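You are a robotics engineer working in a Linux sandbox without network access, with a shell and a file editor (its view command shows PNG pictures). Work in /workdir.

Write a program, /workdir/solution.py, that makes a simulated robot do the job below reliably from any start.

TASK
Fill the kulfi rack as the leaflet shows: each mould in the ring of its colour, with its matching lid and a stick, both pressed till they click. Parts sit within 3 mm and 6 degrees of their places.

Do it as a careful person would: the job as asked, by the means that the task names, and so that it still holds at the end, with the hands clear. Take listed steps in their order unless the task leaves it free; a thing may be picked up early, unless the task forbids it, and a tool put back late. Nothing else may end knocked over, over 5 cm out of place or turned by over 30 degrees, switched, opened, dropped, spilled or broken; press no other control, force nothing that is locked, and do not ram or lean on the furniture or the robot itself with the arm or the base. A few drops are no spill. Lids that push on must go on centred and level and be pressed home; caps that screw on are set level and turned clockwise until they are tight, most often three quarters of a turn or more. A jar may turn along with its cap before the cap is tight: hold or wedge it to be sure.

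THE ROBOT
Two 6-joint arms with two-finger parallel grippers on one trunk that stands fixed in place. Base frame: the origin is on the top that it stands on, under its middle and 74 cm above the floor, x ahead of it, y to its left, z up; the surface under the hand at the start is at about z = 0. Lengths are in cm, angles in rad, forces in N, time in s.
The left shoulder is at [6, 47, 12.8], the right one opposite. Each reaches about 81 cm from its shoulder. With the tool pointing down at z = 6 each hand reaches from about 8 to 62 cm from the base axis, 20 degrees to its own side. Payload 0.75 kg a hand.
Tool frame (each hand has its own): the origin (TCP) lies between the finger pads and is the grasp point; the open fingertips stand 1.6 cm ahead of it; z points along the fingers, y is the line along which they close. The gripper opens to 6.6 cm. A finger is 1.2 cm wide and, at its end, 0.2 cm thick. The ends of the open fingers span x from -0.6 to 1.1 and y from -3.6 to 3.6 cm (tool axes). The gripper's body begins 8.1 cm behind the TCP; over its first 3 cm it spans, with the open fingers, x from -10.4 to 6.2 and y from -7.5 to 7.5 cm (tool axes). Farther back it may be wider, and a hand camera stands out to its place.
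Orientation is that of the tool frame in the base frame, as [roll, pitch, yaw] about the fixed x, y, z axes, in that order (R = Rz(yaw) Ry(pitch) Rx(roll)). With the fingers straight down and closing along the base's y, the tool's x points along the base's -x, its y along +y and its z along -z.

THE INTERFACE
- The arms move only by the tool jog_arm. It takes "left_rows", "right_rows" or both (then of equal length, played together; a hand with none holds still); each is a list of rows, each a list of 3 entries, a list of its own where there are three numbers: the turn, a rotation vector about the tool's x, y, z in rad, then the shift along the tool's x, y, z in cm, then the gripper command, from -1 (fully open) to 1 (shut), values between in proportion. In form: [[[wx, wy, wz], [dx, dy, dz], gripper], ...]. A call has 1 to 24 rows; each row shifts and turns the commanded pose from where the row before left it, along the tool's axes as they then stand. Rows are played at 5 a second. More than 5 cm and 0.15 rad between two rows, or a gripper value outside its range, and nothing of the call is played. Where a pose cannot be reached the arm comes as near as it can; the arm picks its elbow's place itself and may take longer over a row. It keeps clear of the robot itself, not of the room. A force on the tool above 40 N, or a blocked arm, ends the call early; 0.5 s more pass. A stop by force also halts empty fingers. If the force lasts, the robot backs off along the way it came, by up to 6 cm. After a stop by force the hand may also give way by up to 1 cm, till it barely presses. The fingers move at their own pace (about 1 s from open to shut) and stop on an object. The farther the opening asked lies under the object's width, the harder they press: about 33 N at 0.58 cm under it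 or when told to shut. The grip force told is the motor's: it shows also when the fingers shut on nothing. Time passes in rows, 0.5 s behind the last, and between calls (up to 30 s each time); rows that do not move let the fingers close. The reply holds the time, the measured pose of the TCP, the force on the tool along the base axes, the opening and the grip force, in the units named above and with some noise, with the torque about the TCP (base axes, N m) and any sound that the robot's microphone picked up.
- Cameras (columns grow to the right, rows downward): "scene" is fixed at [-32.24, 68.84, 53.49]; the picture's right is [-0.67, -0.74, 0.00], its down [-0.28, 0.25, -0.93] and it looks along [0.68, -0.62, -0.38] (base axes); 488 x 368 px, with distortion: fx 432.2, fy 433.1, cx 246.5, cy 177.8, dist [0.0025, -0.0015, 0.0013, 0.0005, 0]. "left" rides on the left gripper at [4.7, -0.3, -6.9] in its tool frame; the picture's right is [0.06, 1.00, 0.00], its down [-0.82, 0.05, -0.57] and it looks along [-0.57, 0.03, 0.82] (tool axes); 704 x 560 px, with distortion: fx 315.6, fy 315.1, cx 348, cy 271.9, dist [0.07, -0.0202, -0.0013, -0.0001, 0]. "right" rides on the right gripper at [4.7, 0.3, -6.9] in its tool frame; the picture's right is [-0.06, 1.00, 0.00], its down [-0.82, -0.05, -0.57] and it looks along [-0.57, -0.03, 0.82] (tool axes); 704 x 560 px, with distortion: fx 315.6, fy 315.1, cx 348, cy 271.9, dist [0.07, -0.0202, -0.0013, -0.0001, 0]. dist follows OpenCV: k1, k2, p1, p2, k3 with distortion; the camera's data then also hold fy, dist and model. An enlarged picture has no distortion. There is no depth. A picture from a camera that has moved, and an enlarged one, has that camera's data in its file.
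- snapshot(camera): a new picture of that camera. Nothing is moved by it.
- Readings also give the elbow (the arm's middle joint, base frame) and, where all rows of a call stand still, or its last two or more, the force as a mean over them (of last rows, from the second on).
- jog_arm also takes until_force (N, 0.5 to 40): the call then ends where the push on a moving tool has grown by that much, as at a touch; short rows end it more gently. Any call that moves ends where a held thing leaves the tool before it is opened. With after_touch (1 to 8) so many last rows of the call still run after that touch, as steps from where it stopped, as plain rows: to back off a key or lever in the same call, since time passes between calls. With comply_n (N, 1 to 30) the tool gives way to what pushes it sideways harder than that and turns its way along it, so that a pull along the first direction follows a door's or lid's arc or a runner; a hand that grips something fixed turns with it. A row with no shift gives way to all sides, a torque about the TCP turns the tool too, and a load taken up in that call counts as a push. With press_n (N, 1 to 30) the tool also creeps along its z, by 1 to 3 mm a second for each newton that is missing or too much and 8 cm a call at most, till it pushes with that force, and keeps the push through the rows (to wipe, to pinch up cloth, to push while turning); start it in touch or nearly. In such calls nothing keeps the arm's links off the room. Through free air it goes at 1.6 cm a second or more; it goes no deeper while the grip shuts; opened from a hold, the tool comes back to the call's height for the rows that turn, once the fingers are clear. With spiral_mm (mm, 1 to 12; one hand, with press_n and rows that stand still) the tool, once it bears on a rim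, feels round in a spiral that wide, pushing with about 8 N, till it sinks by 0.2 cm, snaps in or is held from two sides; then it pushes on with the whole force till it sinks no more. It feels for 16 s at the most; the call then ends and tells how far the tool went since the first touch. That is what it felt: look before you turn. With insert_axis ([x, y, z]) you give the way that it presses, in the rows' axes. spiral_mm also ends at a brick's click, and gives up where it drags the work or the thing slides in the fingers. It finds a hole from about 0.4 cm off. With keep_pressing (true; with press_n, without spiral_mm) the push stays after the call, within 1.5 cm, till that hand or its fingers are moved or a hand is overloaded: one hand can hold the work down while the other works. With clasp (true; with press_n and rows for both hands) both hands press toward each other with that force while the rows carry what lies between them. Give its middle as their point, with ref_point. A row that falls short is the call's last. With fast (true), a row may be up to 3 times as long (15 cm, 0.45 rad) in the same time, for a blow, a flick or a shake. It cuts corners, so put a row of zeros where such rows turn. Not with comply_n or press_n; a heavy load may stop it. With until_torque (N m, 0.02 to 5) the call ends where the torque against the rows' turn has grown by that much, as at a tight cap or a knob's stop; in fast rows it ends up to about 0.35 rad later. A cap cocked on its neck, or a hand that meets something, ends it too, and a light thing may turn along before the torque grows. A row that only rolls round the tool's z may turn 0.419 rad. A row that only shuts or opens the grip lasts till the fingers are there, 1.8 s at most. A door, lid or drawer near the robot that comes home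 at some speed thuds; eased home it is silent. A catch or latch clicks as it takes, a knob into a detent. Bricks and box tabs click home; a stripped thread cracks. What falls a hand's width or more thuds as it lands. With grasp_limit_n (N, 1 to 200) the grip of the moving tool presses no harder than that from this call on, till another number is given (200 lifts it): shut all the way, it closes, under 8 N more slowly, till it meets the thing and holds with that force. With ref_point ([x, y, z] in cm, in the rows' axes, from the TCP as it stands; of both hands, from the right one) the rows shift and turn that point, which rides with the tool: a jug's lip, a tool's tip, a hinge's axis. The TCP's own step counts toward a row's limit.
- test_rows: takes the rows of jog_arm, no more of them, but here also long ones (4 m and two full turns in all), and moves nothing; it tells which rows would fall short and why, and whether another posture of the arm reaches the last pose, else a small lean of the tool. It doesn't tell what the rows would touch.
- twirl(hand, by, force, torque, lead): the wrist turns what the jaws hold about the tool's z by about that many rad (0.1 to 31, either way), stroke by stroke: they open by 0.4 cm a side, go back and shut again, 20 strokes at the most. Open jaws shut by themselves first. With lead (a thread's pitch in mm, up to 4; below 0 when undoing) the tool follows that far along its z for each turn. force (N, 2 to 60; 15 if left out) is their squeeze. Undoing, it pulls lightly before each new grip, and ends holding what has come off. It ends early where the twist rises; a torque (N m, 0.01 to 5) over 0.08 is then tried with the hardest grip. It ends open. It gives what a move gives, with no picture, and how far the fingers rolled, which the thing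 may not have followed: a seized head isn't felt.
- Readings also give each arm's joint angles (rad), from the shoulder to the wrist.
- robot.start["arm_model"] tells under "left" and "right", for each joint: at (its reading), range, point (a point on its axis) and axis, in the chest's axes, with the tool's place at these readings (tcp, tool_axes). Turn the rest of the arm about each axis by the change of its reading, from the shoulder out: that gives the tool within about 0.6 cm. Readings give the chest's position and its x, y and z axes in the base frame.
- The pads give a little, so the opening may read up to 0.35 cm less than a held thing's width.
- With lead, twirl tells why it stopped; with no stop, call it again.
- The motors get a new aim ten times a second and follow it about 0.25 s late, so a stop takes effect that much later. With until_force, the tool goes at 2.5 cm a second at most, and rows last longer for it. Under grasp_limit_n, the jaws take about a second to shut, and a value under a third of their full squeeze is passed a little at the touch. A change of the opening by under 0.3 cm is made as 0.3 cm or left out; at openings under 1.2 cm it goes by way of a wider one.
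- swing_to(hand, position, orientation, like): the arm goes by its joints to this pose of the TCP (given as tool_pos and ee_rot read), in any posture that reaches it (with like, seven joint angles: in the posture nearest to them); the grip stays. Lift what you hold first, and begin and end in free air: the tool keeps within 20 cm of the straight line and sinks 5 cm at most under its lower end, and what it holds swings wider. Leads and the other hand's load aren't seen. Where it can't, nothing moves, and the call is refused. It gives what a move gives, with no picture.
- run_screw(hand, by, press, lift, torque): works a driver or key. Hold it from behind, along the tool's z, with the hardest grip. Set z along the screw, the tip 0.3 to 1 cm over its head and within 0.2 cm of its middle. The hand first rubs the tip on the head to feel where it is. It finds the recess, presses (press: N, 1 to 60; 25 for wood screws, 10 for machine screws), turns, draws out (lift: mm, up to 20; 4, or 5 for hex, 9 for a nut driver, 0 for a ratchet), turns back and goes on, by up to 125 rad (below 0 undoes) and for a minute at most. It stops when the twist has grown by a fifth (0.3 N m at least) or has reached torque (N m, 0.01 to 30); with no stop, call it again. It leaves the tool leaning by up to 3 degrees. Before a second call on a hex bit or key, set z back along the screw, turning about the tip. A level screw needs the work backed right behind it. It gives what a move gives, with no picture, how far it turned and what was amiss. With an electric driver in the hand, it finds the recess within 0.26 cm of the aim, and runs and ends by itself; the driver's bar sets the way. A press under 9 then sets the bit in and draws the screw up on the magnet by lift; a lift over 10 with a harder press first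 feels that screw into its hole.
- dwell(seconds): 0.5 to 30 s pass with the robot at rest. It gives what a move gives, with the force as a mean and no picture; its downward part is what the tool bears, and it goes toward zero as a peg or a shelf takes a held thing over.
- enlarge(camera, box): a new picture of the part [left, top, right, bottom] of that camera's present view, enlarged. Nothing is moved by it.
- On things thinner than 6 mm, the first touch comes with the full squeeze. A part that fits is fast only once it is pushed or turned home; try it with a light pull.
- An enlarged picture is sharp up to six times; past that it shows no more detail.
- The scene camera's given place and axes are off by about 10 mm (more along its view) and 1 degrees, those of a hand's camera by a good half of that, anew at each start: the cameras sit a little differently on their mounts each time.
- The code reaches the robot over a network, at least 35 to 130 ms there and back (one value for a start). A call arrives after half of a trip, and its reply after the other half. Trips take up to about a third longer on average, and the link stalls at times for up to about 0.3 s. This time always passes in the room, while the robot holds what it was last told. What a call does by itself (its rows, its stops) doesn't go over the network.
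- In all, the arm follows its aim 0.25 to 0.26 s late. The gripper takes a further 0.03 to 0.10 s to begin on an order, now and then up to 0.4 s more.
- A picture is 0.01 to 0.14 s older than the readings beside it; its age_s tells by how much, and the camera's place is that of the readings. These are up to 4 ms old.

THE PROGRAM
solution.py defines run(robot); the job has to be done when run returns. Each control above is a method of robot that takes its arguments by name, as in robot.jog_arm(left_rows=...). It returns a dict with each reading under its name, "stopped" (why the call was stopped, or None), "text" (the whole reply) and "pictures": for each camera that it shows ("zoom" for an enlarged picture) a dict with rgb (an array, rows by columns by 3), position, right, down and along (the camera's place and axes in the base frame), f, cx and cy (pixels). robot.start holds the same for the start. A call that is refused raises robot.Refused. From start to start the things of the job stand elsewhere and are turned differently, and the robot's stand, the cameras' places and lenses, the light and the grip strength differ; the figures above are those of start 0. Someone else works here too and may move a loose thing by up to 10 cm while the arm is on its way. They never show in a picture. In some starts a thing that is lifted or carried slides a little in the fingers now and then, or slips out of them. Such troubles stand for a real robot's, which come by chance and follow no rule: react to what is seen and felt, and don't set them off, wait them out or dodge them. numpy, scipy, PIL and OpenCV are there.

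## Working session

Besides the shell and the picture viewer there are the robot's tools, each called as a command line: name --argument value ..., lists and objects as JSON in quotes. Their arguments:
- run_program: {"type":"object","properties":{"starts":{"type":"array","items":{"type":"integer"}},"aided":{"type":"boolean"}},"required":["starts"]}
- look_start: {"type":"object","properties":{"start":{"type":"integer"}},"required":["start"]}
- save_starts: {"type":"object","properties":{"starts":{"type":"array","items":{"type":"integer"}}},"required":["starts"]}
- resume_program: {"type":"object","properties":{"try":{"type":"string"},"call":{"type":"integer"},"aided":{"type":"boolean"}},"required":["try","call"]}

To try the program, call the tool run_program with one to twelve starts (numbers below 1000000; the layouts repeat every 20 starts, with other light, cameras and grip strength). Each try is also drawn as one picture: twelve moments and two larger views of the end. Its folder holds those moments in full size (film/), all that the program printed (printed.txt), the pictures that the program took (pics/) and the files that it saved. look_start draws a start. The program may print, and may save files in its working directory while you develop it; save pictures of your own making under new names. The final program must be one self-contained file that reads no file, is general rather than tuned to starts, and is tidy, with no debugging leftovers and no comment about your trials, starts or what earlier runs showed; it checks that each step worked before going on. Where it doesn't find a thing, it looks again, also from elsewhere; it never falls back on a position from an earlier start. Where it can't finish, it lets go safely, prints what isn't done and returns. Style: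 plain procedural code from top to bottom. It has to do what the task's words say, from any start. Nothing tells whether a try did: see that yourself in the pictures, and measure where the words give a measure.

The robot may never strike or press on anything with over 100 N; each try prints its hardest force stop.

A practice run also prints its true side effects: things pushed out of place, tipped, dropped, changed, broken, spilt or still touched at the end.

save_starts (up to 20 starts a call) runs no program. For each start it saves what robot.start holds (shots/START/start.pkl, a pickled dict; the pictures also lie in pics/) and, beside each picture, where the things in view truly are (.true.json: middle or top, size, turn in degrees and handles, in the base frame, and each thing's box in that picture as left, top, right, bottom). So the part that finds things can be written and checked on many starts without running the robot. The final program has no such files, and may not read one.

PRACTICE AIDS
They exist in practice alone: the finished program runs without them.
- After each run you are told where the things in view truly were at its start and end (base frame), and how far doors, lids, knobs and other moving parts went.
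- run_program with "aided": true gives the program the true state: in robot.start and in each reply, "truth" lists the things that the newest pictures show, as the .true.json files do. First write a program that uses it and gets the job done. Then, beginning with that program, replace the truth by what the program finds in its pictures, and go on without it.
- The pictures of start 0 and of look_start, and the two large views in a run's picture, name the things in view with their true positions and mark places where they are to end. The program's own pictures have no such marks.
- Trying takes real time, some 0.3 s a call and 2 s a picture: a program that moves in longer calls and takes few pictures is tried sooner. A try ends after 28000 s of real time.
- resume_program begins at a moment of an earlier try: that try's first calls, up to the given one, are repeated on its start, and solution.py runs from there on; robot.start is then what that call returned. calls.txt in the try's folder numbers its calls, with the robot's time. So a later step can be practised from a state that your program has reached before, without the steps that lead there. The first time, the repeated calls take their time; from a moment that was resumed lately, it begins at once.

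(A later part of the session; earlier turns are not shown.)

```bash
cd /workdir && sed -n 520,960p solution.py
```

```text
    kernel = np.array([[1, 1, 1, 1, 0.5, 0, -0.5, -1, -1, -1, -1]]) / 4.5
    shading = np.linalg.norm(cv2.filter2D(light ** 0.45, -1, kernel), axis=2)
    on_colour = np.clip(cv2.filter2D(like, -1, np.maximum(kernel, 0)) / 0.15 - 1, 0, 1)
    contrast_weight = 8.0 if colour == "shade" else contrast_weight
    drop = np.maximum(cv2.filter2D(like, -1, kernel), 0) + contrast_weight * on_colour * np.maximum(shading - 0.02, 0)
    index = (drop * (np.abs(offsets) <= reach) * (1 - 0.3 * np.abs(offsets) / reach)).argmax(1)
    rows = np.arange(len(pixels))
    found = (drop[rows, index] > 0.13) & (np.abs(offsets[index]) < reach) & in_picture(view, lines[rows, index])
    shift = np.zeros(len(pixels))
    for _ in range(2):
        index = np.clip(index + np.round(2 * shift).astype(int), 7, len(offsets) - 8)
        strip = light[rows[:, None], index[:, None] + np.arange(-7, 8)]
        beyond = strip[:, -3:].mean(1, keepdims=True)
        contrast = strip[:, :3].mean(1, keepdims=True) - beyond
        share = ((strip[:, 2:-2] - beyond) * contrast).sum(2) / ((contrast ** 2).sum(2) + 1e-9)
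        shift = (np.clip(share, -0.1, 1.1).sum(1) - 5.5) / 2
    return offsets[index] + shift, found


def fit(view, contours_of, pose, colour, spread, reaches=(12, 6, 3, 2.5), contrast_weight=2.0, pivot=0.0):
    """Move a pose till its contours lie on the picture's edges.

    spread tells how far the point at the pivot's height may be off, along the pose's own axes and about them.
    Returns the pose and the share of the contour points that lie on an edge; points out of sight count little.
    """
    (pos, rot), state, axes = pose, np.zeros(6), np.kron(np.eye(2), pose[1].T)
    axes[:2] += pivot * np.array([axes[4], -axes[3]])
    prior = axes.T @ (axes / np.square(spread)[:, None])
    for reach in reaches:
        points, normals, edges, in_sight, total = [np.zeros((0, 3))], [np.zeros((0, 2))], [np.zeros((0, 2))], 0, 0
        for curve, across, name in contours_of(view, (pos, rot), colour):
            if len(curve) and (name != "shade" or reach < 5):
                pixels = project(view, curve)
                distance, found = find_edges(view, name, pixels, across, reach, contrast_weight * min(1, 4 / reach))
                shown = visible(view, pixels)
                in_sight, total = in_sight + np.count_nonzero(shown), total + len(shown)
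                found &= shown
                points.append(curve[found])
                normals.append(across[found])
                edges.append((pixels + distance[:, None] * across)[found])
        points, normals, edges = (np.vstack(points) - pos) @ rot, np.vstack(normals), np.vstack(edges)
        for scale in np.geomspace(reach / 2, max(0.4, reach / 8), 5):
            levers = points @ rot.T
            miss = ((edges - project(view, pos + levers)) * normals).sum(1)
            slope = np.stack([((project(view, pos + levers + 0.01 * axis) - project(view, pos + levers)) * normals).sum(1)
                              for axis in EYE], 1) * 100
            slope = np.hstack([slope, np.cross(levers, slope)])
            weighted = slope.T / (1 + (miss / scale) ** 2) ** 2
            state += np.linalg.solve(weighted @ slope + prior, weighted @ miss - prior @ state)
            pos, rot = pose[0] + state[:3], turn(state[3:]) @ pose[1]
    return (pos, rot), np.count_nonzero(np.abs(miss) < 1.0) / (in_sight + np.clip(0.2 * (total - in_sight), 1, 40))


def polish(view, contours_of, found, colour, spread):
    """Try to better a fit, given as (pose, support), from poses that look much alike in this picture."""
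    right = view["camera"][1][:, 0]
    for _ in range(2):
        (pos, rot), support = found
        ray = unit(pos - view["camera"][0])
        for shift, tilt in [(sign * shift, sign * tilt) for sign in (1, -1)
                            for shift, tilt in ((0.4 * ray, 0), (0.3 * rot[:, 2], 0), (0 * ray, 0.07))]:
            if found[1] < 0.85:
                trial = fit(view, contours_of, (pos + shift, turn(right * tilt) @ rot), colour, spread, (8, 5, 3, 2.5))
                found = max(found, trial, key=lambda item: item[1])
        if found[1] < support + 0.03:
            break
    return found


def shift_scores(view, contours, shifts):
    """How well contours lie on the edges of their colours, for each of these shifts."""
    total, count = np.zeros(len(shifts)), 1
    for points, normals, colour in contours:
        if len(points) and colour != "shade":
            pixels, normals = project(view, points[::2] + shifts[:, None]), normals[::2]
            gap = max(2.0, 0.14 * view["lens"][0, 0] / np.linalg.norm(points.mean(0) - view["camera"][0]))
            inside, outside = pixels - gap * normals, pixels + (gap + 1) * normals
            like = sample(likeness(view, colour), inside)
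            contrast = np.minimum(np.linalg.norm(sample(view["rgb"], inside) - sample(view["rgb"], outside), axis=-1) / 0.15, 1)
            steps = like - sample(likeness(view, colour), outside) + (colour != "white") * np.minimum(like, 0.45) * contrast
            total, count = total + (steps * visible(view, pixels)).sum(1), count + len(normals)
    return total / count


def grid_round(centre, span, step):
    offsets = np.arange(-span, span + step / 2, step)
    x, y = np.meshgrid(offsets, offsets, indexing="ij")
    return centre + np.c_[x.ravel(), y.ravel(), np.zeros(x.size)]


def square(grid):
    return grid.reshape(int(np.sqrt(len(grid))), -1, 3)


def outline_map(view, contours_of, colour, near, span):
    """A square grid of places, 2 mm apart, round a spot, and how well an upright outline shows at each."""
    tiles, shifts = 2 * int(np.ceil(span / 3 - 0.5)) + 1, grid_round(np.zeros(3), 1.4, 0.2)
    scores = [shift_scores(view, contours_of(view, (middle, EYE), colour), shifts) if in_picture(view, project(view, middle), -40)
              else np.zeros(len(shifts)) for middle in grid_round(near, 1.5 * (tiles - 1), 3.0)]
    scores = np.reshape(scores, (tiles, tiles, 15, 15)).transpose(0, 2, 1, 3).reshape(15 * tiles, -1)
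    return grid_round(near, 1.5 * tiles - 0.1, 0.2), scores.astype(np.float32)


def search_parts(view, contours_of, colour, near, span, count=3):
    """Upright parts of one shape and colour round a place and at its height, as (pose, support), the best first."""
    places, scores = outline_map(view, contours_of, colour, near, span)
    scores, found = scores.ravel() * (np.abs(places - near).max(1) < span), []
    for _ in range(count):
        if scores.max() > 0.06:
            place = places[scores.argmax()]
            scores[np.linalg.norm(places - place, axis=1) < (2.0 if colour in HUES else 0.7)] = 0
            pose, support = fit(view, contours_of, (place, EYE), colour, [1, 1, 0.5, 0.04, 0.04, 1e-4], (8, 5, 3, 2.5),
                                2.0 * (colour != "white"))
            if support > 0.25 and abs(pose[0][2] - near[2]) < 1.5:
                found.append((pose, support))
    return sorted(found, key=lambda item: -item[1])


def fit_lying(view, colour, pose):
    return fit(view, mould_contours, pose, colour, [1, 1, 1, 0.1, 0.1, 1e-4], (20, 12, 6, 3, 2.5), 2.0, MOULD[0][0] / 2)


def search_lying(view, colour, near, span):
    """A mould that lies on its side round a place, as (pose, support), from the long patch of colour that it makes."""
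    places, cells = (square(grid_round(centre, reach, 0.4)) for centre, reach in ((at_height(near, 2.2), span), (np.zeros(3), 7.2)))
    pixels, patches = project(view, places), []
    plan = sample(likeness(view, colour), pixels) * visible(view, pixels)
    for heading in np.radians(np.arange(0, 180, 10)):
        ahead, aside = np.abs(cells @ along(heading)), np.abs(cells @ along(heading + np.pi / 2))
        inside, around = (ahead < 4.6) & (aside < 1.6), (ahead < 7) & (aside < 4) & ((ahead > 5.6) | (aside > 2.8))
        scores = cv2.filter2D(plan, -1, inside / inside.sum() - around / around.sum())
        patches.append((scores.max(), heading, places.reshape(-1, 3)[scores.argmax()]))
    _, heading, middle = max(patches)
    axes = [unit(along(heading + swing + flip) + 0.1 * UP) for swing in (0, -0.2, 0.2) for flip in (0, np.pi)]
    found = [fit_lying(view, colour, (middle - axis * MOULD[0][0] / 2, levelling(axis).T)) for axis in axes]
    return max(found, key=lambda item: item[1])


def search_rack(view, levels, near, span):
    """The rack's pose round a place, however it is turned, from its rings and what stands in them; or None."""
    maps, best = {}, (0, None)
    tops = ((ring_contours, RACK_TOP), (seated_contours, SEAT), (covered_contours, SEAT - LID_DEPTH))
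    for colour in RINGS:
        contours_of, height = tops[min(levels[colour], 2)]
        places, scores = outline_map(view, contours_of, colour, np.array([near[0], near[1], height]), span + 8)
        maps[colour] = scores + cv2.dilate(scores, np.ones((7, 7)))
    for heading in np.radians(np.arange(0, 360, 3)):
        rot = turn(UP * heading)
        total = sum(np.roll(maps[colour], -np.round((rot @ [*spot, 0])[:2] / 0.2).astype(int), (0, 1)) for colour, spot in RINGS.items())
        if total.max() > best[0]:
            best = (total.max(), (np.array([*places[total.argmax(), :2], RACK_TOP]), rot))
    if best[1] is None:
        return None
    pose, support = fit(view, rack_contours, best[1], levels, [2, 2, 1.5, 0.1, 0.1, 0.1], (12, 10, 6, 3, 2.5), 1.0 * any(levels.values()))
    return pose if support > 0.3 and lean_of(pose[1]) < 0.2 and abs(pose[0][2] - RACK_TOP) < 3.5 else None


def calibrate_mount(arm, view):
    """Find the camera's true place on the hand from the fingertips that it sees; tells whether they were seen."""
    view = {**view, "hidden": view["border"]}
    pos, rot = view["tool"]
    shifts = np.stack(np.meshgrid(*[np.arange(-1.92, 1.93, 0.16)] * 3), -1).reshape(-1, 1, 3)
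    contours = finger_contours(view, (pos, rot), "dark")
    points, normals = (np.vstack([contour[part] for contour in contours]) for part in (0, 1))
    pixels, dark = project(view, points + shifts), cv2.GaussianBlur(likeness(view, "dark"), (0, 0), 2)
    shift = shifts[(sample(dark, pixels - 4 * normals) - sample(dark, pixels + 4 * normals)).mean(1).argmax(), 0]
    tool, support = fit(view, finger_contours, (pos + shift, rot), "dark", [1, 1, 1, 0.01, 0.01, 0.01], (8, 4, 2.5), 0.0)
    if support > 0.7:
        arm["mount"] = hold_of(tool, view["camera"])
    return support > 0.7


def ring_place(scene, colour, height=RACK_TOP):
    pos, rot = scene["rack"]
    return pos + rot @ [*RINGS[colour], height - RACK_TOP]


def better(found, trial):
    """Of two fits, each (pose, support), the first one unless the second is clearly better."""
    return trial if trial[1] > found[1] + 0.04 else found


def spot_cocked(view, colour, place):
    """A lid that lies askew, as (pose, support)."""
    guesses = [(place + shift * (along(way) + 0.8 * UP), turn(0.26 * along(way + np.pi / 2)))
               for way in np.arange(8) * np.pi / 4 for shift in (0, 0.5)]
    found = [fit(view, lid_contours, guess, colour, [0.5, 0.5, 0.5, 0.1, 0.1, 1e-4], (10, 6, 3, 2.5)) for guess in guesses]
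    return max(found, key=lambda item: item[1])


def spot_part(view, contours_of, colour, place, span):
    """A standing part near where it was last seen, as (pose, support)."""
    spread = [0.5, 0.5, 0.5, 0.04, 0.04, 1e-4]
    found = [fit(view, contours_of, (place, EYE), colour, spread, (8, 5, 3, 2.5))]
    found += [item for height in (0, -0.6, 0.6) for item in search_parts(view, contours_of, colour, place + UP * height, span)]
    found = polish(view, contours_of, max(found, key=lambda item: item[1]), colour, spread)
    if found[1] < 0.7 and contours_of in (lid_contours, capping_contours):
        found = better(found, spot_cocked(view, colour, place))
    return found


def spot_held(view, contours_of, load):
    """Correct the hold by this picture, as the load may have slid or tipped between the pads.

    A stick is too thin to show its distance, so its axis is kept through the pads; and as it is hard to tell
    from a pale ground, a poor picture of it does not overrule a better one.
    """
    (pos, rot), grip, thin = held_pose(view["tool"], load["hold"]), PARTS[load["kind"]]["grip"], load["kind"] == "stick"
    spread = [0.01, 0.2, 0.15, 0.03, 0.05, 1e-4] if thin else [0.5, 0.5, 0.5, 0.05, 0.05, 1e-4]
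    found = (None, 0)
    for slide, tilt in [(slide, tilt) for slide in (0, -0.4, 0.4, -0.9, 0.9) for tilt in (0, 0.06, -0.06, 0.13, -0.13, 0.25, -0.25)]:
        if found[1] < (0.85 if thin else 0.6):
            tipped = rot @ turn([0, tilt, 0])
            guess = (pos + (grip + slide) * rot[:, 2] - grip * tipped[:, 2], tipped)
            found = better(found, fit(view, contours_of, guess, load["colour"], spread, (9, 5, 3, 2.5), 4.0 if thin else 2.0, grip))
    if found[1] > max(0.45, load["support"] - 0.06):
        load["hold"], load["support"] = hold_of(view["tool"], found[0]), found[1] * thin


def spot_swung(view, colour):
    """The hold of a mould that has swung round its rim between the pads, by whatever angle."""
    (pos, rot), part = view["tool"], PARTS["mould"]
    pads = pos + rot @ [FINGERTIP[0], 0, part["pad"]]
    axes = [rot @ turn([0, swing, 0]) @ -UP for swing in np.arange(-1.5, 1.55, 0.1)]
    found = [fit(view, mould_contours, (pads - part["grip"] * axis, levelling(axis).T), colour, [0.4, 0.4, 0.4, 0.07, 0.07, 1e-4],
                 pivot=part["grip"]) for axis in axes]
    pose, support = max(found, key=lambda item: item[1])
    return hold_of(view["tool"], pose)


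def rack_in_sight(view, scene):
    """Whether enough of the rack ought to show in this picture to judge by."""
    points = np.vstack([contour[0] for contour in rack_contours(view, scene["rack"], scene["levels"])])
    return np.count_nonzero(visible(view, project(view, points))) > 60


def spot_rack(view, scene, close):
    """Correct the rack's pose by this picture, only slightly if it is a close one; tells whether the rack was seen."""
    (pos, rot), levels = scene["rack"], scene["levels"]
    spread = [0.2, 0.2, 0.3, 0.01, 0.01, 0.01] if close else [0.7, 0.7, 0.7, 0.04, 0.04, 0.04]
    found = fit(view, rack_contours, (pos, rot), levels, spread, (12, 6, 3, 2.5), 1.0)
    for height in (0, -0.7, 0.7):
        if found[1] < 0.5:
            shifts = grid_round(UP * height, 1.2 if close else 2.6, 0.2)
            shift = shifts[shift_scores(view, rack_contours(view, (pos, rot), levels), shifts).argmax()]
            found = better(found, fit(view, rack_contours, (pos + shift, rot), levels, spread, (20, 12, 6, 3, 2.5), 1.0))
    # A rack that has been turned still fits by one or two of its rings.
    anew = search_rack(view, levels, pos, 8) if found[1] < 0.6 and not close else None
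    if anew:
        found = better(found, fit(view, rack_contours, anew, levels, spread, (6, 3, 2.5), 1.0))
    seen = found[1] > (0.28 if close else 0.38)
    if seen:
        scene["rack"] = found[0]
    return seen


def spot_seat(view, scene, kind, colour):
    """The pose in which a part of this kind is at home in a ring, and how well what carries it there was seen (0 if not)."""
    rot = scene["rack"][1]
    if kind == "mould":
        return (ring_place(scene, colour, SEAT), rot), 0.0
    contours_of, below = (seated_contours, SEAT) if kind == "lid" else (covered_contours, SEAT - LID_DEPTH)
    guess = (ring_place(scene, colour, below), rot)
    pose, support = fit(view, contours_of, guess, colour, [0.15, 0.15, 0.15, 0.01, 0.01, 1e-4], (10, 6, 3, 2.5))
    pos, rot = pose if support > 0.3 else guess
    return (pos + rot[:, 2] * (PARTS[kind]["seat"] - below), rot), support * (support > 0.3)


def spot_placed(view, scene, kind, colour):
    """The pose of the part of this kind that is in a ring, or None if the picture shows none there.

    A mould's rim looks much like a lid, so a lid must fit the picture better than an open mould does.
    """
    (seat, _), open_mould = spot_seat(view, scene, kind, colour)
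    contours_of = {"mould": seated_contours, "lid": capping_contours, "stick": stick_contours}[kind]
    pose, support = spot_part(view, contours_of, "any" if kind == "stick" else colour, seat, 0.7)
    return pose if support > (max(0.45, open_mould) if kind == "lid" else 0.58) and np.linalg.norm(pose[0] - seat) < 1.3 else None


# ---------------------------------------------------------------- planning

def grasp_pose(kind, place, rot, axis=UP):
    """The tool's pose that has a part at this place between the pads, with the closing line turned square to its axis."""
    rot = turn((rot[:, 1] @ axis) * np.cross(axis, rot[:, 1])) @ rot
    return place + axis * PARTS[kind]["grip"] - rot @ [FINGERTIP[0], 0, PARTS[kind]["pad"]], rot


def carry_pose(kind, place, rot):
    return grasp_pose(kind, at_height(place, PARTS[kind]["carry"]), rot)


def viewing_pose(arm, kind, target, lean):
    """The pose in which a carried part is high over its target and the camera sees past it."""
    heading = bearing(arm, target)[0]
    return carry_pose(kind, target - along(heading) * max(0, 13 * lean - 1), attitude(heading, lean))


def least_lean(arm, place):
    """How far the tool must lean away from the shoulder to bring its TCP to a place."""
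    distance, height = bearing(arm, place)[1], place[2] - arm["points"][1][2]
    for lean in np.radians(np.arange(0, 62, 2)):
        if np.hypot(distance - HAND_LENGTH * np.sin(lean), height + HAND_LENGTH * np.cos(lean)) < WRIST_REACH + 1.2 * lean:
            break
    return lean


def lean_for(arm, kind, place):
    """How far the tool must lean to hold a part over a place, high enough to enter a ring."""
    over = at_height(place, PARTS[kind]["seat"] + PARTS[kind]["stations"][0][1])
    return least_lean(arm, grasp_pose(kind, over, attitude(bearing(arm, place)[0], 0.5))[0])


def wrist_distance(arm, pose):
    """How far from the shoulder the wrist must be for a true pose of the tool."""
    return np.linalg.norm(pose[0] - arm["offset"] - HAND_LENGTH * arm["skew"].T @ pose[1][:, 2] - arm["points"][1])


def fallen_points(scene):
    """Points along the axes of the moulds that lie on their sides."""
    return [pos - rot[:, 2] * length for pos, rot in scene["fallen"].values() for length in (1.0, 4.5, 8.0)]


def obstacles(scene, spared, margin=0.8):
    """Upright cylinders (x, y, radius, top) round all that stands on the table, but for what stands at one place.

    The rack is given a margin.
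    """
    pos, rot = scene["rack"]
    parts = [(kind, place) for kind in PARTS for _, place in scene["waiting"][kind]]
    parts += [(kind, ring_place(scene, colour, part["seat"])) for kind, part in PARTS.items()
              for colour in RINGS if scene["levels"][colour] >= part["level"]]
    rows = [(*place[:2], PARTS[kind]["radius"], place[2] + PARTS[kind]["top"])
            for kind, place in parts if np.linalg.norm((place - spared)[:2]) > 1.5]
    rows += [(*(pos + rot @ [x, y, 0])[:2], 2.4 + margin, RACK_TOP) for x in np.linspace(-9, 9, 9) for y in np.linspace(-4.5, 4.5, 5)]
    rows += [(*point[:2], 2.3, point[2] + 2.3) for point in fallen_points(scene)]
    rows += [(*place[:2], 3.0, BLOCK_TOP) for _, place in scene["waiting"]["stick"]]
    rows += [(*place[:2], 2.5, 0.0) for place in scene["trays"]] + [(*spared[:2], 2.5, 0.0)]
    # The robot's post, and whatever lies beyond the parts: the leaflet ahead, other things to the right.
    far, right = max(x + radius for x, _, radius, _ in rows), min(y - radius for _, y, radius, _ in rows)
    rows += [(0, 0, 5, 40), (30, right - 204, 200, 8)] + [(far + 199 + top / 2, 0, 200, top) for top in (5, 10, 15, 20, 27)]
    return np.array([row for row in rows if row[3] > 0])


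def hand_points(opening):
    """Points on the gripper's body, its camera and its fingers, in the tool's axes."""
    body = [(x, y, z) for x in np.linspace(-10.4, 6.2, 8) for y in np.linspace(-7.5, 7.5, 7) for z in (-8.1, -11.1, -14)
            if x > -4 or abs(y) < 3]
    edges = np.vstack([finger_points(opening, -1), finger_points(opening, 1)])
    return np.vstack([body, edges, edges * [0, 1, 1], [(5.5, y, -6.5) for y in (-1.5, 0, 1.5)]])


def clearance(pose, opening, cylinders):
    points = (hand_points(opening) @ pose[1].T + pose[0])[:, None]
    aside = np.linalg.norm(points[..., :2] - cylinders[:, :2], axis=2) - cylinders[:, 2]
    return np.maximum(aside, points[..., 2] - cylinders[:, 3]).min()


def follow(arm, joints, poses):
    """Lead the joints along straight lines through poses; returns their least margin to limits and to a straight wrist."""
    margin = np.inf
    for pos, rot in poses:
        start, facing, _ = forward(arm, joints)
        spin = turn_vector(rot @ facing.T)
        count = int(2 + np.linalg.norm(pos - start) / 6 + np.linalg.norm(spin) / 0.3)
        for share in np.arange(1, count + 1) / count:
            aim = start + share * (pos - start)
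            joints = inverse(arm, aim, turn(share * spin) @ facing, joints)
            margin = min(margin, (joints - arm["range"][:, 0]).min(), (arm["range"][:, 1] - joints).min(), joints[4] - 0.15)
            if margin < 0 or np.linalg.norm(forward(arm, joints)[0] - aim) > 0.1:
                return -1.0
    return margin


def upright_pose(arm, pos):
    """An easy pose near a place, with the tool pointing down."""
    heading, distance = bearing(arm, pos)
    return pos - along(heading) * max(0, distance - 42), attitude(heading, 0)


def easy_joints(arm, place):
    """The joint angles for an easy pose over a place."""
    guess = np.array([arm["axes"][0][2] * bearing(arm, place)[0], 0, 1.5, 0, 1.6, 0])
    return inverse(arm, *upright_pose(arm, at_height(place, SAFE_HEIGHT)), guess)


def route_to(arm, pose):
    """Poses that lead the empty hand to a pose: straight, or with the tool upright on the way."""
    if follow(arm, arm["joints"], [pose]) > 0.05:
        return [pose]
    return [upright_pose(arm, tool_pose(arm)[0]), upright_pose(arm, pose[0]), pose]


def hover_pose(kind, place, rot):
    """The pose from which the open hand comes down on a part."""
    return grasp_pose(kind, at_height(place, max(PARTS[kind]["carry"], 18.5)), rot)


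def attitudes(arm, scene, kind, place, leans):
    """The tool's attitudes in which the hand has room at a part's place, the best first, as (rotation, lean).

    The leans to choose from come as (lean, cost).
    """
    radial, cylinders, options = bearing(arm, place)[0], obstacles(scene, place), []
    for lean, cost in leans:
        for swing in np.radians(np.arange(-140, 141, 10)):
            room = clearance(grasp_pose(kind, place, attitude(radial + swing, lean)), PARTS[kind]["open"], cylinders)
            if room > 0.2:
                options.append((min(room, 2.0) - 0.3 * abs(swing) - cost, radial + swing, lean))
    return [(attitude(heading, lean), lean) for _, heading, lean in sorted(options, reverse=True)]


def plan_move(arm, scene, kind, place, target):
    """How to take a part so that it can be set down upright at a target, in the rack or on the table.

    Returns the tool's rotation at the place, its rotation at the target and its lean; or None.
    """
    least = max(lean_for(arm, kind, place), lean_for(arm, kind, target))
    leans = [(least + more, cost) for more, cost in ((0.0, 0.25 * (least > 0)), (0.06, 0.1), (0.14, 0.5), (0.24, 1.0))]
    joints = easy_joints(arm, place)
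    for rot, lean in attitudes(arm, scene, kind, place, leans):
        low = grasp_pose(kind, place, rot)
        if in_rack(scene, target):
            endings = [[viewing_pose(arm, kind, target, lean)]]
        else:
            endings = [[carry_pose(kind, target, last), grasp_pose(kind, target, last)]
                       for last, _ in attitudes(arm, scene, kind, target, [(lean, 0)])[:1]]
        for ending in endings:
            if follow(arm, joints, [hover_pose(kind, place, rot), low, carry_pose(kind, place, rot), *ending]) > 0.15:
                return rot, ending[0][1], lean
    return None


def pinch_pose(pose, depth, rot, height=0.0):
    """The tool's pose for gripping a fallen mould so far down from its rim, or drawn back from there by a height."""
    return grasp_pose("mould", pose[0] - depth * pose[1][:, 2] - height * rot[:, 2], rot, pose[1][:, 2])


def pinch_opening(depth):
    return PARTS["mould"]["width"] + 1.2 - 0.2 * depth
```

```bash
cd /workdir && sed -n 960,1260p solution.py
```

```text
def pinch_plans(arm, scene, pose):
    """The ways to grip a fallen mould, one at most for each depth and the best first, as {depth: the tool's rotation}.

    At the rim the hand leans, if at all, away from the mould's foot.
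    """
    axis, options, plans = pose[1][:, 2], [], {}
    heading, cylinders = np.arctan2(axis[1], axis[0]), np.vstack([obstacles(scene, pose[0], 0.0), [*arm["points"][1][:2], 11, 25]])
    for depth, lean, roll in product(PINCH_DEPTHS, np.arange(-0.6, 0.7, 0.2), np.arange(-0.3, 0.4, 0.15)):
        for rot, cost in ((attitude(heading, -lean), 0.0), (attitude(heading + np.pi, lean), 0.5)):
            rot = turn(axis * roll) @ rot
            room = min(clearance(pinch_pose(pose, depth, rot, height), pinch_opening(depth), cylinders) for height in (0, 2, 4, 7))
            if room > 0 and (depth > 1 or lean > -0.1) and wrist_distance(arm, pinch_pose(pose, depth, rot)) > WRIST_NEAREST:
                options.append((min(room, 1.5) - cost - abs(lean - 0.25) - 2 * abs(roll) - 1.5 * (depth > 1), depth, rot))
    for _, depth, rot in sorted(options, key=lambda option: -option[0]):
        way = [pinch_pose(pose, depth, rot, height) for height in (18, 0)]
        if depth not in plans and follow(arm, easy_joints(arm, pose[0]), way) > 0.1:
            plans[depth] = rot
    return plans


def roomy_spot(arm, scene, start, rim):
    """Where to shift the TCP from a start, so that it and a rim that goes with it are far from all things and off the trays."""
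    cylinders, rot = np.vstack([obstacles(scene, start), [(*place[:2], 2.5, 0) for place in scene["trays"]]]), tool_pose(arm)[1]
    options = []
    for place in grid_round(np.array([36.0, 44.0, PARTS["mould"]["radius"]]), 12, 3):
        spot = start + place - rim
        if all(24 < bearing(arm, point)[1] < 44 for point in (place, spot)):
            room = sum(min(10, (np.linalg.norm(point[:2] - cylinders[:, :2], axis=1) - cylinders[:, 2]).min()) for point in (place, spot))
            options.append((room - 0.1 * np.linalg.norm(place - rim), spot))
    spots = (spot for _, spot in sorted(options, key=lambda option: -option[0]))
    return next((spot for spot in spots if follow(arm, arm["joints"], [(at_height(spot, SAFE_HEIGHT), rot), (spot, rot)]) > 0.1), start)


def free_places(scene, here):
    """Of the places where moulds have stood and one more, those that are free, the roomiest first and that one last."""
    others = [place for _, place in scene["waiting"]["mould"]] + fallen_points(scene) + [scene["rack"][0]]
    places = [place for place in scene["trays"] if place[2] == PARTS["mould"]["rest"]] + [here]
    rooms = [min(np.linalg.norm((place - other)[:2]) for other in others) for place in places]
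    return [places[index] for index in [*np.argsort(rooms[:-1])[::-1], -1] if rooms[index] > 6 and not in_rack(scene, places[index], 2)]


def in_rack(scene, place, margin=0.0):
    local = (place - scene["rack"][0]) @ scene["rack"][1]
    return abs(local[0]) < 11.5 + margin and abs(local[1]) < 7 + margin


def halfway_spots(arms, scene, kind):
    """Free places on the table between the trays, where one arm may leave a part for the other; the handiest first."""
    spots = [np.array([x, y, PARTS[kind]["rest"] - TRAY_FLOOR]) for x in range(14, 45, 2) for y in range(-6, 11, 2)]
    spots = [spot for spot in spots
             if not in_rack(scene, spot, 4.5) and min(np.linalg.norm((spot - place)[:2]) for place in scene["trays"]) > 12.5]
    return sorted(spots, key=lambda spot: max(bearing(arm, spot)[1] for arm in arms) - 0.5 * min(spot[0], 20))[:12]


def choose_move(arms, scene, kind, places, target, most_lean):
    """The arm, the place and the plan for bringing a part from one of these places to a target with the least lean; or None."""
    options = [(max(lean_for(arm, kind, place), lean_for(arm, kind, target)), place[0], arm, place) for arm in arms for place in places]
    for lean, _, arm, place in sorted(options, key=lambda option: option[:2]):
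        plan = plan_move(arm, scene, kind, place, target) if lean < most_lean else None
        if plan:
            return arm, place, plan
    return None


# ---------------------------------------------------------------- finding things

def rise(arm, height):
    """Lift the TCP to a height, drawing it toward the shoulder as far as the reach asks."""
    pos, rot = tool_pose(arm)
    if pos[2] < height - 1:
        wrist = at_height(pos, height) - HAND_LENGTH * rot[:, 2]
        heading, distance = bearing(arm, wrist)
        excess = distance - np.sqrt((WRIST_REACH + 0.5) ** 2 - (wrist[2] - arm["points"][1][2]) ** 2)
        travel(arm, (at_height(pos, height) - along(heading) * max(0, excess), rot))


def go_to(arm, pose):
    """Bring the hand to a pose, over the tops of all things; tells whether it was stopped."""
    rise(arm, SAFE_HEIGHT)
    return travel(arm, *([pose] if arm["load"] else route_to(arm, pose)), pace=4.0)


def park(arm):
    if not arm["parked"]:
        go_to(arm, (np.array([24.0, np.sign(arm["points"][1][1]) * 42, 25.0]), attitude(0, 0)))
        arm["parked"] = True


def make_way(arms, arm):
    """Park the other arm."""
    park(arms[arm is arms[0]])


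def look_past_load(arm, in_ring=False):
    """Take a picture, correct the hold by it, and return it with what lies behind the load disregarded."""
    view, load = look(arm), arm["load"]
    spot_held(view, seated_contours if in_ring else HELD[load["kind"]], load)
    return without(view, *[body_points(held_pose(view["tool"], load["hold"]), body) for body in BODIES[load["kind"]]])


def look_from(arm, pos, heading, lean=0.0):
    """A picture from this place, or from as near to it as the arm reaches."""
    way, distance = bearing(arm, pos)
    reach = np.sqrt(WRIST_REACH ** 2 - (pos[2] + HAND_LENGTH - arm["points"][1][2]) ** 2) + HAND_LENGTH * np.sin(lean)
    go_to(arm, (pos - along(way) * max(0, distance - reach), attitude(heading, lean)))
    arm["robot"].dwell(seconds=0.5)
    return look_past_load(arm) if arm["load"] else look(arm)


def find_rack(arm, scene):
    """Look for the rack round its last place, from several sides if need be. A held part stays upright."""
    lean, ahead = (arm["load"]["lean"], 20 * arm["load"]["lean"]) if arm["load"] else (0.0, 11.0)
    middle = scene["rack"][0] if "rack" in scene else np.array([32.0, 6.0, 0.0])
    for x, y in ((0, 0), (-11, 0), (11, 0), (0, -13), (0, 13), (-5, 6), (5, -6)):
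        spot = at_height(middle + [x, y, 0], 25)
        spot[0] = np.clip(spot[0], 19, 46)
        heading = bearing(arm, spot)[0]
        view = look_from(arm, spot - ahead * along(heading), heading, lean)
        if arm["mount"] is arm["mount_given"]:
            if not calibrate_mount(arm, view):
                continue
            view = locate_view(arm, view)
        rack = search_rack(view, scene["levels"], spot, 16)
        if rack is not None:
            scene["rack"] = rack
            return
    raise RuntimeError("the rack was not found")


def calibrate(arm, scene):
    """Find how the tool truly stands against its readings, and the rack's pose, from three pictures of the rack."""
    for _ in range(4):
        find_rack(arm, scene)
        centre = scene["rack"][0]
        heading, distance = bearing(arm, centre)
        views = []
        for back, aside in ((0, -8), (0, 8), (9, 0)):
            spot = centre - along(heading) * (max(7, distance - 50) + back) + along(heading + np.pi / 2) * aside
            views.append(look_from(arm, at_height(spot, 21), heading - aside / 30))
        racks = [search_rack(view, scene["levels"], centre, 3) for view in views]
        if any(rack is None for rack in racks):
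            continue
        seen = np.array([(view["tool"][0] - pos) @ rot for view, (pos, rot) in zip(views, racks)])
        read = np.array([view["read"][0] for view in views])
        moments = (seen - seen.mean(0)).T @ (read - read.mean(0))
        facing = turn(UP * np.arctan2(moments[0, 1] - moments[1, 0], moments[0, 0] + moments[1, 1]))
        centres = read - seen @ facing.T
        if np.abs(centres - centres.mean(0)).max() < 0.6:
            skews = [facing @ rot.T @ view["tool"][1] @ view["read"][1].T for view, (_, rot) in zip(views, racks)]
            arm["skew"] = Rotation.from_matrix(skews).mean().as_matrix()
            arm["offset"] = UP * (RACK_TOP - centres[:, 2].mean())
            scene["rack"] = (centres.mean(0) + arm["offset"], facing)
            return
    raise RuntimeError("the rack was not seen well enough")


def missing(scene, kind):
    """The colours of the rings that still lack a part of this kind."""
    return [colour for colour in RINGS if scene["levels"][colour] < PARTS[kind]["level"]]


def survey(arms, scene, kind, needed=None):
    """Find the waiting parts of one kind, and fallen moulds: first over their tray, then farther and farther from it.

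    The search ends when all are found or, after the first pictures, when the needed one is.
    """
    part, wanted, found, fallen = PARTS[kind], missing(scene, kind), {}, {}
    rows = (34, 20, 48, 62, 6, -8, -22) if kind == "mould" else (-18, -4, -32, 10, 24, 38)
    for index, (x, y) in enumerate((x, y) for y in rows for x in (21, 34, 45, 11) if np.hypot(x, y) > 20):
        arm = arms[y < 4]
        make_way(arms, arm)
        view = look_from(arm, np.array([x, y, 27.0 if kind == "mould" else 22.0]), 0)
        for colour, count in [("white", 8)] if kind == "stick" else [(colour, 3) for colour in wanted]:
            for (place, _), support in search_parts(view, STANDING[kind], colour, np.array([x + 5, y, part["rest"]]), 18, count):
                key = colour
                if kind == "stick":
                    key = next((key for key in found if np.linalg.norm(found[key][1] - place) < 2.2), len(found))
                if support > found.get(key, [0.5])[0] and not in_rack(scene, place) and place[0] < FARTHEST:
                    found[key] = (support, at_height(place, part["rest"]))
        sure = [key for key in found if found[key][0] > 0.6]
        for colour in [colour for colour in wanted if kind == "mould" and colour not in sure]:
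            (rim, rot), support = search_lying(view, colour, np.array([x + 5, y, 0]), 20)
            if support > fallen.get(colour, [0.6])[0] and lean_of(rot) > 0.6 and 0 < rim[2] < 9:
                fallen[colour] = (support, (rim, rot))
        fallen = {colour: fallen[colour] for colour in fallen if colour not in sure}
        sure += list(fallen)
        if len(sure) >= len(wanted) or (index >= 2 and needed and (sure if kind == "stick" else needed in sure)):
            break
    best = sorted((key for key in found if key not in fallen), key=lambda key: -found[key][0])[:len(wanted)]
    scene["fallen"] = {colour: pose for colour, (_, pose) in fallen.items()}
    scene["waiting"][kind] = [("any" if kind == "stick" else key, found[key][1]) for key in best]
    scene["trays"] += [found[key][1] for key in best]


# ---------------------------------------------------------------- taking and placing

def grips(arm, kind):
    """Whether the fingers stand as far apart as a part of this kind is wide."""
    return -0.45 < arm["width"] - PARTS[kind]["width"] < 0.15


def holding(arm):
    return arm["load"] is not None and grips(arm, arm["load"]["kind"])


def withdraw(arm, height):
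    pos, rot = tool_pose(arm)
    step_to(arm, pos + UP * height - height * rot[:, 2] * [1, 1, 0], rot, pace=1.5)


def let_go(arm):
    kind, arm["load"] = arm["load"]["kind"], None
    set_fingers(arm, min(6.6, PARTS[kind]["width"] + (1.8 if kind == "stick" else 1.0)))
    withdraw(arm, 4.5)


def lift(arm):
    """Bring the load up to where it is carried, straight up while it is in a hole."""
    part, (pos, rot) = PARTS[arm["load"]["kind"]], tool_pose(arm)
    height = part["carry"] - held_pose((pos, rot), arm["load"]["hold"])[0][2]
    step_to(arm, pos + UP * min(height, 5.5), rot, pace=1.5)
    if holding(arm) and height > 6:
        travel(arm, (pos + UP * height, rot))


def cocked(kind, pose):
    return kind == "lid" and lean_of(pose[1]) > 0.14


def close_in(arm, kind, colour, place, rot):
    """Bring the open fingers round a standing part, by pictures; returns the part's pose, or None if it is not there."""
    first, *heights = PARTS[kind]["approach"]
    back, seen = rot[:, 2] * [1, 1, 0], (place, EYE)
    step_to(arm, *grasp_pose(kind, place + first * (UP - back), rot), pace=2.5)
    for _ in range(3):
        for height in heights:
            seen, support = spot_part(look(arm), STANDING[kind], colour, seen[0], 2.0 if height else 1.0)
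            if support < (0.5 if kind == "stick" else 0.4) or abs(seen[0][2] - place[2]) > 1.4:
                return None
            axis = seen[1][:, 2] if cocked(kind, seen) else UP
            pose = grasp_pose(kind, seen[0] + height * (axis - (height > 2) * back), rot, axis)
            settle(arm, *pose, 0.1 + 0.04 * height)
        if np.linalg.norm(tool_pose(arm)[0] - pose[0]) < 0.5:
            break
        # A finger has come down on the part.
        step_to(arm, *raised(tool_pose(arm), 1.5))
        heights = heights[-3:]
    return seen


def take(arm, kind, colour, place, rot, lean):
    """Grip a standing part and lift it; tells whether the hand has it."""
    arm["opening"] = PARTS[kind]["open"]
    seen = not go_to(arm, hover_pose(kind, place, rot)) and close_in(arm, kind, colour, place, rot)
    if not seen:
        return False
    set_fingers(arm, 0.0)
    pos, facing = hold_of(tool_pose(arm), seen)
    # The pads centre the part and turn its axis into their plane.
    hold = pos * [1, 0, 1], turn([0, np.arctan2(facing[0, 2], facing[2, 2]), 0])
    arm["load"] = {"kind": kind, "colour": colour, "hold": hold, "support": 0.0, "place": seen[0], "rot": rot, "lean": lean}
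    if holding(arm):
        lift(arm)
    if not holding(arm):
        let_go(arm)
    return holding(arm)


def over_seat(arm, seat, height):
    """The tool's pose that has the load on the axis of its seat, at a height over it.

    Where that is out of reach, the load leans as little as need be and only its lower end is on the axis.
    """
    rot, hold, foot = tool_pose(arm)[1], arm["load"]["hold"], BODIES[arm["load"]["kind"]][0][0][0]
    rot = levelling(seat[1][:, 2]).T @ levelling((rot @ hold[1])[:, 2]) @ rot
    for lean in np.arange(0, 0.25, 0.01):
        facing = turn(-rot[:, 1] * lean) @ rot
        pose = seat[0] + seat[1][:, 2] * (height + foot) - facing @ (hold[0] + hold[1][:, 2] * foot), facing
        if wrist_distance(arm, pose) < WRIST_REACH + 1.3:
            break
    return pose


def line_up(arm, scene, colour):
    """Bring the load just over its seat in a ring, by pictures that show both.

    Returns the seat, or None if it was not seen or the load met something on the way.
    """
    kind, way = arm["load"]["kind"], along(bearing(arm, ring_place(scene, colour))[0])
    for index, (back, height) in enumerate(PARTS[kind]["stations"]):
        if not holding(arm):
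            return None
        view = look_past_load(arm, index > 2)
        rack_seen = spot_rack(view, scene, index > 0)
        seat, seat_seen = spot_seat(view, scene, kind, colour)
        if not (rack_seen or seat_seen) and (index == 0 or rack_in_sight(view, scene)):
            return None
        pos, rot = over_seat(arm, seat, height)
        if settle(arm, pos - way * back, rot, 0.1 if index > 0 else 0.4):
            return None
```

```bash
cd /workdir && sed -n '1260,$p' solution.py
```

```text
            return None
    return seat


def lower(arm, seat):
    """Lower the load onto its seat, till it meets something or is there; tells whether it came all the way down."""
    part = PARTS[arm["load"]["kind"]]
    for height in part["descent"]:
        touched = step_to(arm, *over_seat(arm, seat, height))
        reached = (held_pose(tool_pose(arm), arm["load"]["hold"])[0] - seat[0]) @ seat[1][:, 2]
        if touched or reached > height + 0.9:
            break
    return reached < part["sunk"]


def put_down(arm, place, rot):
    """Stand the load on the table, or where it was taken from, and let go."""
    kind = arm["load"]["kind"]
    travel(arm, carry_pose(kind, place, rot))
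    for aside in (0.0, 0.25, -0.25):
        if holding(arm):
            look_past_load(arm)
            seat = (place + aside * along(bearing(arm, place)[0]), EYE)
            settle(arm, *over_seat(arm, seat, PARTS[kind]["stations"][-1][1]))
            if lower(arm, seat) or kind != "stick":
                break
    let_go(arm)


def set_in(arm, scene, colour):
    """Set the load in a ring and let go; if that fails, it goes back where it was taken from.

    Tells whether it may be in the ring, as it may even if it was lost on the way.
    """
    load = arm["load"]
    for aside in (0.0, 0.0, 0.25, -0.25, 0.0):
        target = ring_place(scene, colour)
        if not holding(arm) or lean_for(arm, load["kind"], target) > load["lean"] + 0.08:
            break
        travel(arm, viewing_pose(arm, load["kind"], target, load["lean"]))
        seat = line_up(arm, scene, colour)
        if seat and lower(arm, (seat[0] + aside * along(bearing(arm, target)[0]), seat[1])) and holding(arm):
            let_go(arm)
            return True
        load["support"] = 0.0
        lift(arm)
        if holding(arm) and not seat:
            find_rack(arm, scene)
    if holding(arm):
        put_down(arm, load["place"], load["rot"])
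        return False
    let_go(arm)
    return True


def inspect(arm, scene, kind, colour):
    """Hover over a ring; returns the pose of the part of this kind that stands there, or None, and the tool's rotation."""
    for back in (2.5, 0.0, 4.0):
        over = ring_place(scene, colour, PARTS[kind]["seat"] + PARTS[kind]["top"] + 6.5)
        heading, lean = bearing(arm, over)[0], least_lean(arm, over)
        go_to(arm, (over - along(heading) * (back + 6 * lean), attitude(heading, lean)))
        view = look(arm)
        if not spot_rack(view, scene, False):
            find_rack(arm, scene)
            continue
        pose = spot_placed(view, scene, kind, colour)
        if pose:
            break
    else:
        pose = None
    return pose, attitude(heading, lean)


def record(scene, kind, colour, place):
    """Note that a part has left its place for a ring."""
    scene["waiting"][kind] = [item for item in scene["waiting"][kind] if item[1] is not place]
    scene["levels"][colour] = PARTS[kind]["level"]


def now_waits(scene, kind, colour, place):
    """Note that the mould or lid of a colour is to be taken from this place."""
    scene["waiting"][kind] = [item for item in scene["waiting"][kind] if item[0] != colour] + [(colour, place)]


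def look_again(arms, scene, kind, colour):
    """Search anew for a part that is not where it was. Its tray may have moved, and all on it."""
    survey(arms, scene, kind, colour)
    if kind == "lid":
        survey(arms, scene, "stick", colour)


def hand_over(arms, scene, kind, colour, places):
    """Bring a part that no arm can both take and set in to where the other arm can take it; tells whether there is a way.

    A stick goes into another ring's lid, any other part onto the table.
    """
    target = ring_place(scene, colour)
    if kind == "stick":
        vias = [via for via in missing(scene, kind)
                if via != colour and choose_move(arms, scene, kind, places, ring_place(scene, via), MOST_LEAN)
                and choose_move(arms, scene, kind, [ring_place(scene, via, PARTS[kind]["seat"])], target, MOST_LEAN)]
        if vias:
            put_in(arms, scene, kind, min(vias, key=lambda via: max(lean_for(arm, kind, ring_place(scene, via)) for arm in arms)))
        return bool(vias)
    for spot in halfway_spots(arms, scene, kind):
        move = choose_move(arms, scene, kind, places, spot, MOST_LEAN)
        if move and choose_move(arms, scene, kind, [spot], target, MOST_LEAN):
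            arm, place, (rot, last, lean) = move
            make_way(arms, arm)
            if take(arm, kind, colour, place, rot, lean):
                put_down(arm, spot, last)
                now_waits(scene, kind, colour, spot)
            else:
                look_again(arms, scene, kind, colour)
            return True
    return False


def reach_round(arm, colour, pose, depth, rot):
    """Bring the open fingers round a fallen mould, so far down from its rim, by pictures; tells whether they got there."""
    arm["opening"], axis = pinch_opening(depth), pose[1][:, 2]
    if go_to(arm, pinch_pose(pose, 4.0, rot, 18.0)):
        return False
    pose, support = search_lying(look(arm), colour, pose[0] + axis * MOULD[0][0] / 2, 8)
    for height in (9.0, 4.0, 4.0, 2.5, 1.5, 0.7, 0.0):
        if support < 0.4 or pose[1][:, 2] @ axis < 0.9:
            break
        aim = pinch_pose(pose, depth, rot, height)
        if settle(arm, *aim, 0.1 + 0.04 * height, 3) or np.linalg.norm(tool_pose(arm)[0] - aim[0]) > 1.5:
            withdraw(arm, 0.25)
            break
        if height > 2:
            pose, support = fit_lying(look(arm), colour, pose)
    there = np.linalg.norm(tool_pose(arm)[0] - pinch_pose(pose, depth, rot)[0]) < 0.9
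    if not there:
        withdraw(arm, 6.0)
    return there


def lay_aside(arm, scene, start, rim):
    """Lay a fallen mould, taken with the TCP and its rim at these places, down again where there is room."""
    rise(arm, SAFE_HEIGHT)
    spot, rot = roomy_spot(arm, scene, start, rim), tool_pose(arm)[1]
    travel(arm, (at_height(spot, SAFE_HEIGHT), rot))
    for height in np.arange(9.1, 0, -0.75):
        if step_to(arm, spot + UP * height, rot, 2.0):
            break
    set_fingers(arm, arm["width"] + 1.1)
    withdraw(arm, 6.0)


def swing_up(arm, scene, colour):
    """Ease the grip on a mould's rim, so that it swings nearly upright as it is lifted, and stand it in a free place.

    Its foot barely leaves the table till the grip is firm again. Tells whether it was put down.
    """
    here = at_height(tool_pose(arm)[0], PARTS["mould"]["rest"] - TRAY_FLOOR)
    squeeze(arm, PINCH)
    step_to(arm, *raised(tool_pose(arm), 6.0))
    squeeze(arm, FULL_GRIP)
    if not grips(arm, "mould"):
        return False
    rise(arm, PARTS["mould"]["carry"])
    hold = spot_swung(look(arm), colour)
    lean = np.arctan2(-hold[1][0, 2], -hold[1][2, 2])
    for place in free_places(scene, here):
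        for rot, _ in attitudes(arm, scene, "mould", place, [(lean, 0)]):
            if abs(lean) < 1 and follow(arm, arm["joints"], [carry_pose("mould", place, rot), grasp_pose("mould", place, rot)]) > 0.1:
                arm["load"] = {"kind": "mould", "colour": colour, "hold": hold, "support": 0.0, "place": place, "rot": rot, "lean": lean}
                put_down(arm, place, rot)
                now_waits(scene, "mould", colour, place)
                return True
    return False


def stand_up(arms, scene, colour):
    """Stand a fallen mould on its foot again or, if the hand has no room at its rim, lay it where it has."""
    arm, pose = arms[0], scene["fallen"].pop(colour)
    plans = pinch_plans(arm, scene, pose)
    if not plans:
        raise RuntimeError(f"the {colour} mould has fallen where the hand cannot get at it")
    make_way(arms, arm)
    for depth, rot in plans.items():
        if reach_round(arm, colour, pose, depth, rot):
            start = tool_pose(arm)
            set_fingers(arm, 0.0)
            step_to(arm, *raised(start, 1.5))
            stood = depth == PINCH_DEPTHS[0] and grips(arm, "mould") and swing_up(arm, scene, colour)
            if not stood and arm["width"] > MOULD[0][1]:
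                lay_aside(arm, scene, start[0], pose[0])
            return


def put_in(arms, scene, kind, colour):
    """Bring a part of this kind into a ring, and see that it stands there."""
    name = "any" if kind == "stick" else colour
    for _ in range(14):
        if colour in scene["fallen"]:
            stand_up(arms, scene, colour)
        target = ring_place(scene, colour)
        places = [place for other, place in scene["waiting"][kind] if other == name]
        loose = {via: ring_place(scene, via, PARTS[kind]["seat"]) for via in RINGS
                 if kind == "stick" and via not in missing(scene, kind) and (kind, via) not in scene["clicked"]}
        if not places:
            look_again(arms, scene, kind, colour)
            if colour not in scene["fallen"] and not any(other == name for other, _ in scene["waiting"][kind]):
                raise RuntimeError(f"no {kind} for the {colour} ring was found")
            continue
        move = choose_move(arms, scene, kind, places, target, MOST_LEAN)
        move = move or choose_move(arms, scene, kind, [loose[via] for via in loose if handy(arms, kind, loose[via])], target, MOST_LEAN)
        if not move and hand_over(arms, scene, kind, colour, places):
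            continue
        move = move or choose_move(arms, scene, kind, places, target, 1.0)
        if not move:
            raise RuntimeError(f"there is no way to bring a {kind} to the {colour} ring")
        arm, place, (rot, _, lean) = move
        via = next((via for via in loose if loose[via] is place), None)
        make_way(arms, arm)
        clicks = arm["clicks"]
        taken = take(arm, kind, name, place, rot, lean)
        if taken and via:
            scene["levels"][via] -= 1
        if (taken and set_in(arm, scene, colour)) or (kind == "lid" and in_rack(scene, place)):
            pose = spot_placed(look(arm), scene, kind, colour) or inspect(arm, scene, kind, colour)[0]
            if pose and cocked(kind, pose):
                now_waits(scene, kind, colour, pose[0])
                continue
            if pose:
                record(scene, kind, colour, place)
                if arm["clicks"] > clicks:
                    scene["clicked"].add((kind, colour))
                return
        if via:
            scene["levels"][via] = PARTS[kind]["level"] - (inspect(arm, scene, kind, via)[0] is None)
        else:
            look_again(arms, scene, kind, colour)
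    raise RuntimeError(f"the {kind} for the {colour} ring could not be set in")


def handy(arms, kind, place):
    return max(lean_for(arm, kind, place) for arm in arms) < MOST_LEAN


def spot_collar(arm, scene, colour):
    """Where the top of a lid's collar is, by a picture from close by; or None."""
    view = look(arm)
    spot_rack(view, scene, True)
    (collar, _), seen = spot_seat(view, scene, "stick", colour)
    return collar if seen else None


def press_lid(arm, scene, colour, rot):
    """Press a lid home with the fingertips on both sides of its collar; tells whether it clicked."""
    settle(arm, ring_place(scene, colour, PARTS["stick"]["seat"] + 2.25) - rot @ FINGERTIP, rot, 0.15)
    collar = spot_collar(arm, scene, colour)
    if collar is None:
        return False
    settle(arm, collar + UP * 0.35 - rot @ FINGERTIP, rot, 0.12)
    clicked = press_home(arm)
    withdraw(arm, 3.0)
    return clicked


def press_stick(arm, scene, colour, rot):
    """Grip the stick that stands in a lid and press it home; tells whether it clicked."""
    collar = ring_place(scene, colour, PARTS["stick"]["seat"])
    for height in (3.8, 1.2):
        settle(arm, *grasp_pose("stick", collar + UP * height, rot), 0.12)
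        collar = spot_collar(arm, scene, colour)
        if collar is None:
            return False
    settle(arm, *grasp_pose("stick", collar + UP * 0.2, rot), 0.12)
    set_fingers(arm, 0.0)
    clicked = grips(arm, "stick") and press_home(arm)
    set_fingers(arm, 3.0)
    withdraw(arm, 4.5)
    return clicked


def press_in(arms, scene, kind, colour):
    """Press the lid or the stick of a ring till it clicks; one that is not there is fetched first."""
    for _ in range(4):
        if (kind, colour) in scene["clicked"]:
            return
        over = ring_place(scene, colour, SAFE_HEIGHT)
        arm = min(arms, key=lambda arm: least_lean(arm, over) + 0.3 * (arm is arms[1]))
        make_way(arms, arm)
        arm["opening"] = 2.8 if kind == "lid" else 3.4
        pose, rot = inspect(arm, scene, kind, colour)
        if pose is None or cocked(kind, pose):
            if pose:
                now_waits(scene, kind, colour, pose[0])
            scene["levels"][colour] = PARTS[kind]["level"] - 1
            put_in(arms, scene, kind, colour)
        elif (press_lid if kind == "lid" else press_stick)(arm, scene, colour, rot):
            scene["clicked"].add((kind, colour))


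# ---------------------------------------------------------------- the job

def farthest_first(arm, scene, colours):
    """Rings in the order that keeps the filled ones out from under a leaning hand."""
    return sorted(colours, key=lambda colour: -bearing(arm, ring_place(scene, colour))[1])


def fill_rack(arms, scene):
    left, right = arms
    for arm in arms:
        fix_aim(arm)
    park(left)
    calibrate(right, scene)
    survey(arms, scene, "lid")
    survey(arms, scene, "stick")
    park(right)
    calibrate(left, scene)
    survey(arms, scene, "mould")
    for group in MOULD_STEPS:
        for colour in farthest_first(left, scene, group):
            put_in(arms, scene, "mould", colour)
    for kind in ("lid", "stick"):
        while missing(scene, kind):
            put_in(arms, scene, kind, farthest_first(right, scene, missing(scene, kind))[0])
        for colour in farthest_first(left, scene, RINGS):
            press_in(arms, scene, kind, colour)


def run(robot):
    arms = [make_arm(robot, "left"), make_arm(robot, "right")]
    scene = {"waiting": {kind: [] for kind in PARTS}, "fallen": {}, "trays": [], "levels": dict.fromkeys(RINGS, 0), "clicked": set()}
    try:
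        fill_rack(arms, scene)
    except (RuntimeError, robot.Refused) as trouble:
        print(f"Stopped: {trouble}.")
    for arm in arms:
        if holding(arm):
            put_down(arm, arm["load"]["place"], arm["load"]["rot"])
        park(arm)
    undone = [f"{colour} ring: no {kind}" for kind in PARTS for colour in missing(scene, kind)]
    undone += [f"{colour} ring: no click from the {kind}" for kind in ("lid", "stick") for colour in RINGS
               if colour not in missing(scene, kind) and (kind, colour) not in scene["clicked"]]
    print("Not done: " + "; ".join(undone) if undone else "The rack is filled, and all lids and sticks have clicked.")
```

```bash
cd /workdir && awk 'length>140' solution.py | head; python3 - <<'E'
import ast,re,collections
s=open('solution.py').read()
t=ast.parse(s)
names=collections.Counter(n.id for n in ast.walk(t) if isinstance(n,ast.Name) and isinstance(n.ctx,ast.Load))
for n in t.body:
    if isinstance(n,ast.FunctionDef):
        if not names[n.name]: print('unused fn',n.name)
        loads={x.id for x in ast.walk(n) if isinstance(x,ast.Name) and isinstance(x.ctx,ast.Load)}
        for a in n.args.args:
            if a.arg not in loads: print('unused arg',n.name,a.arg)
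        for x in ast.walk(n):
            if isinstance(x,ast.Name) and isinstance(x.ctx,ast.Store) and x.id not in loads and x.id!='_': print('unused local',n.name,x.id)
    if isinstance(n,ast.Assign):
        for x in ast.walk(n):
            if isinstance(x,ast.Name) and isinstance(x.ctx,ast.Store) and not names[x.id]: print('unused const',x.id)
import builtins
defined={x.id for x in ast.walk(t) if isinstance(x,ast.Name) and isinstance(x.ctx,ast.Store)}|{n.name for n in ast.walk(t) if isinstance(n,ast.FunctionDef)}|{a.arg for a in ast.walk(t) if isinstance(a,ast.arg)}|set(dir(builtins))|{'np','cv2','Rotation','product','trouble'}
print('undefined',[n for n in names if n not in defined])
print(re.findall(r'open\(|truth|pickle|note\(|checkpoint|peek',s))
E
python3 -m pyflakes solution.py 2>&1 | head -3; cp solution.py tmp/final_v8.py; rm -rf tmp/src_v8; cp -r src tmp/src_v8; md5sum solution.py; wc solution.py
```

```text
unused local spot_swung support
unused fn run
undefined []
[]
python3.13: No module named pyflakes
f95447cdf742e00c55559bd73f981236  solution.py
 1600 10351 79376 solution.py
```

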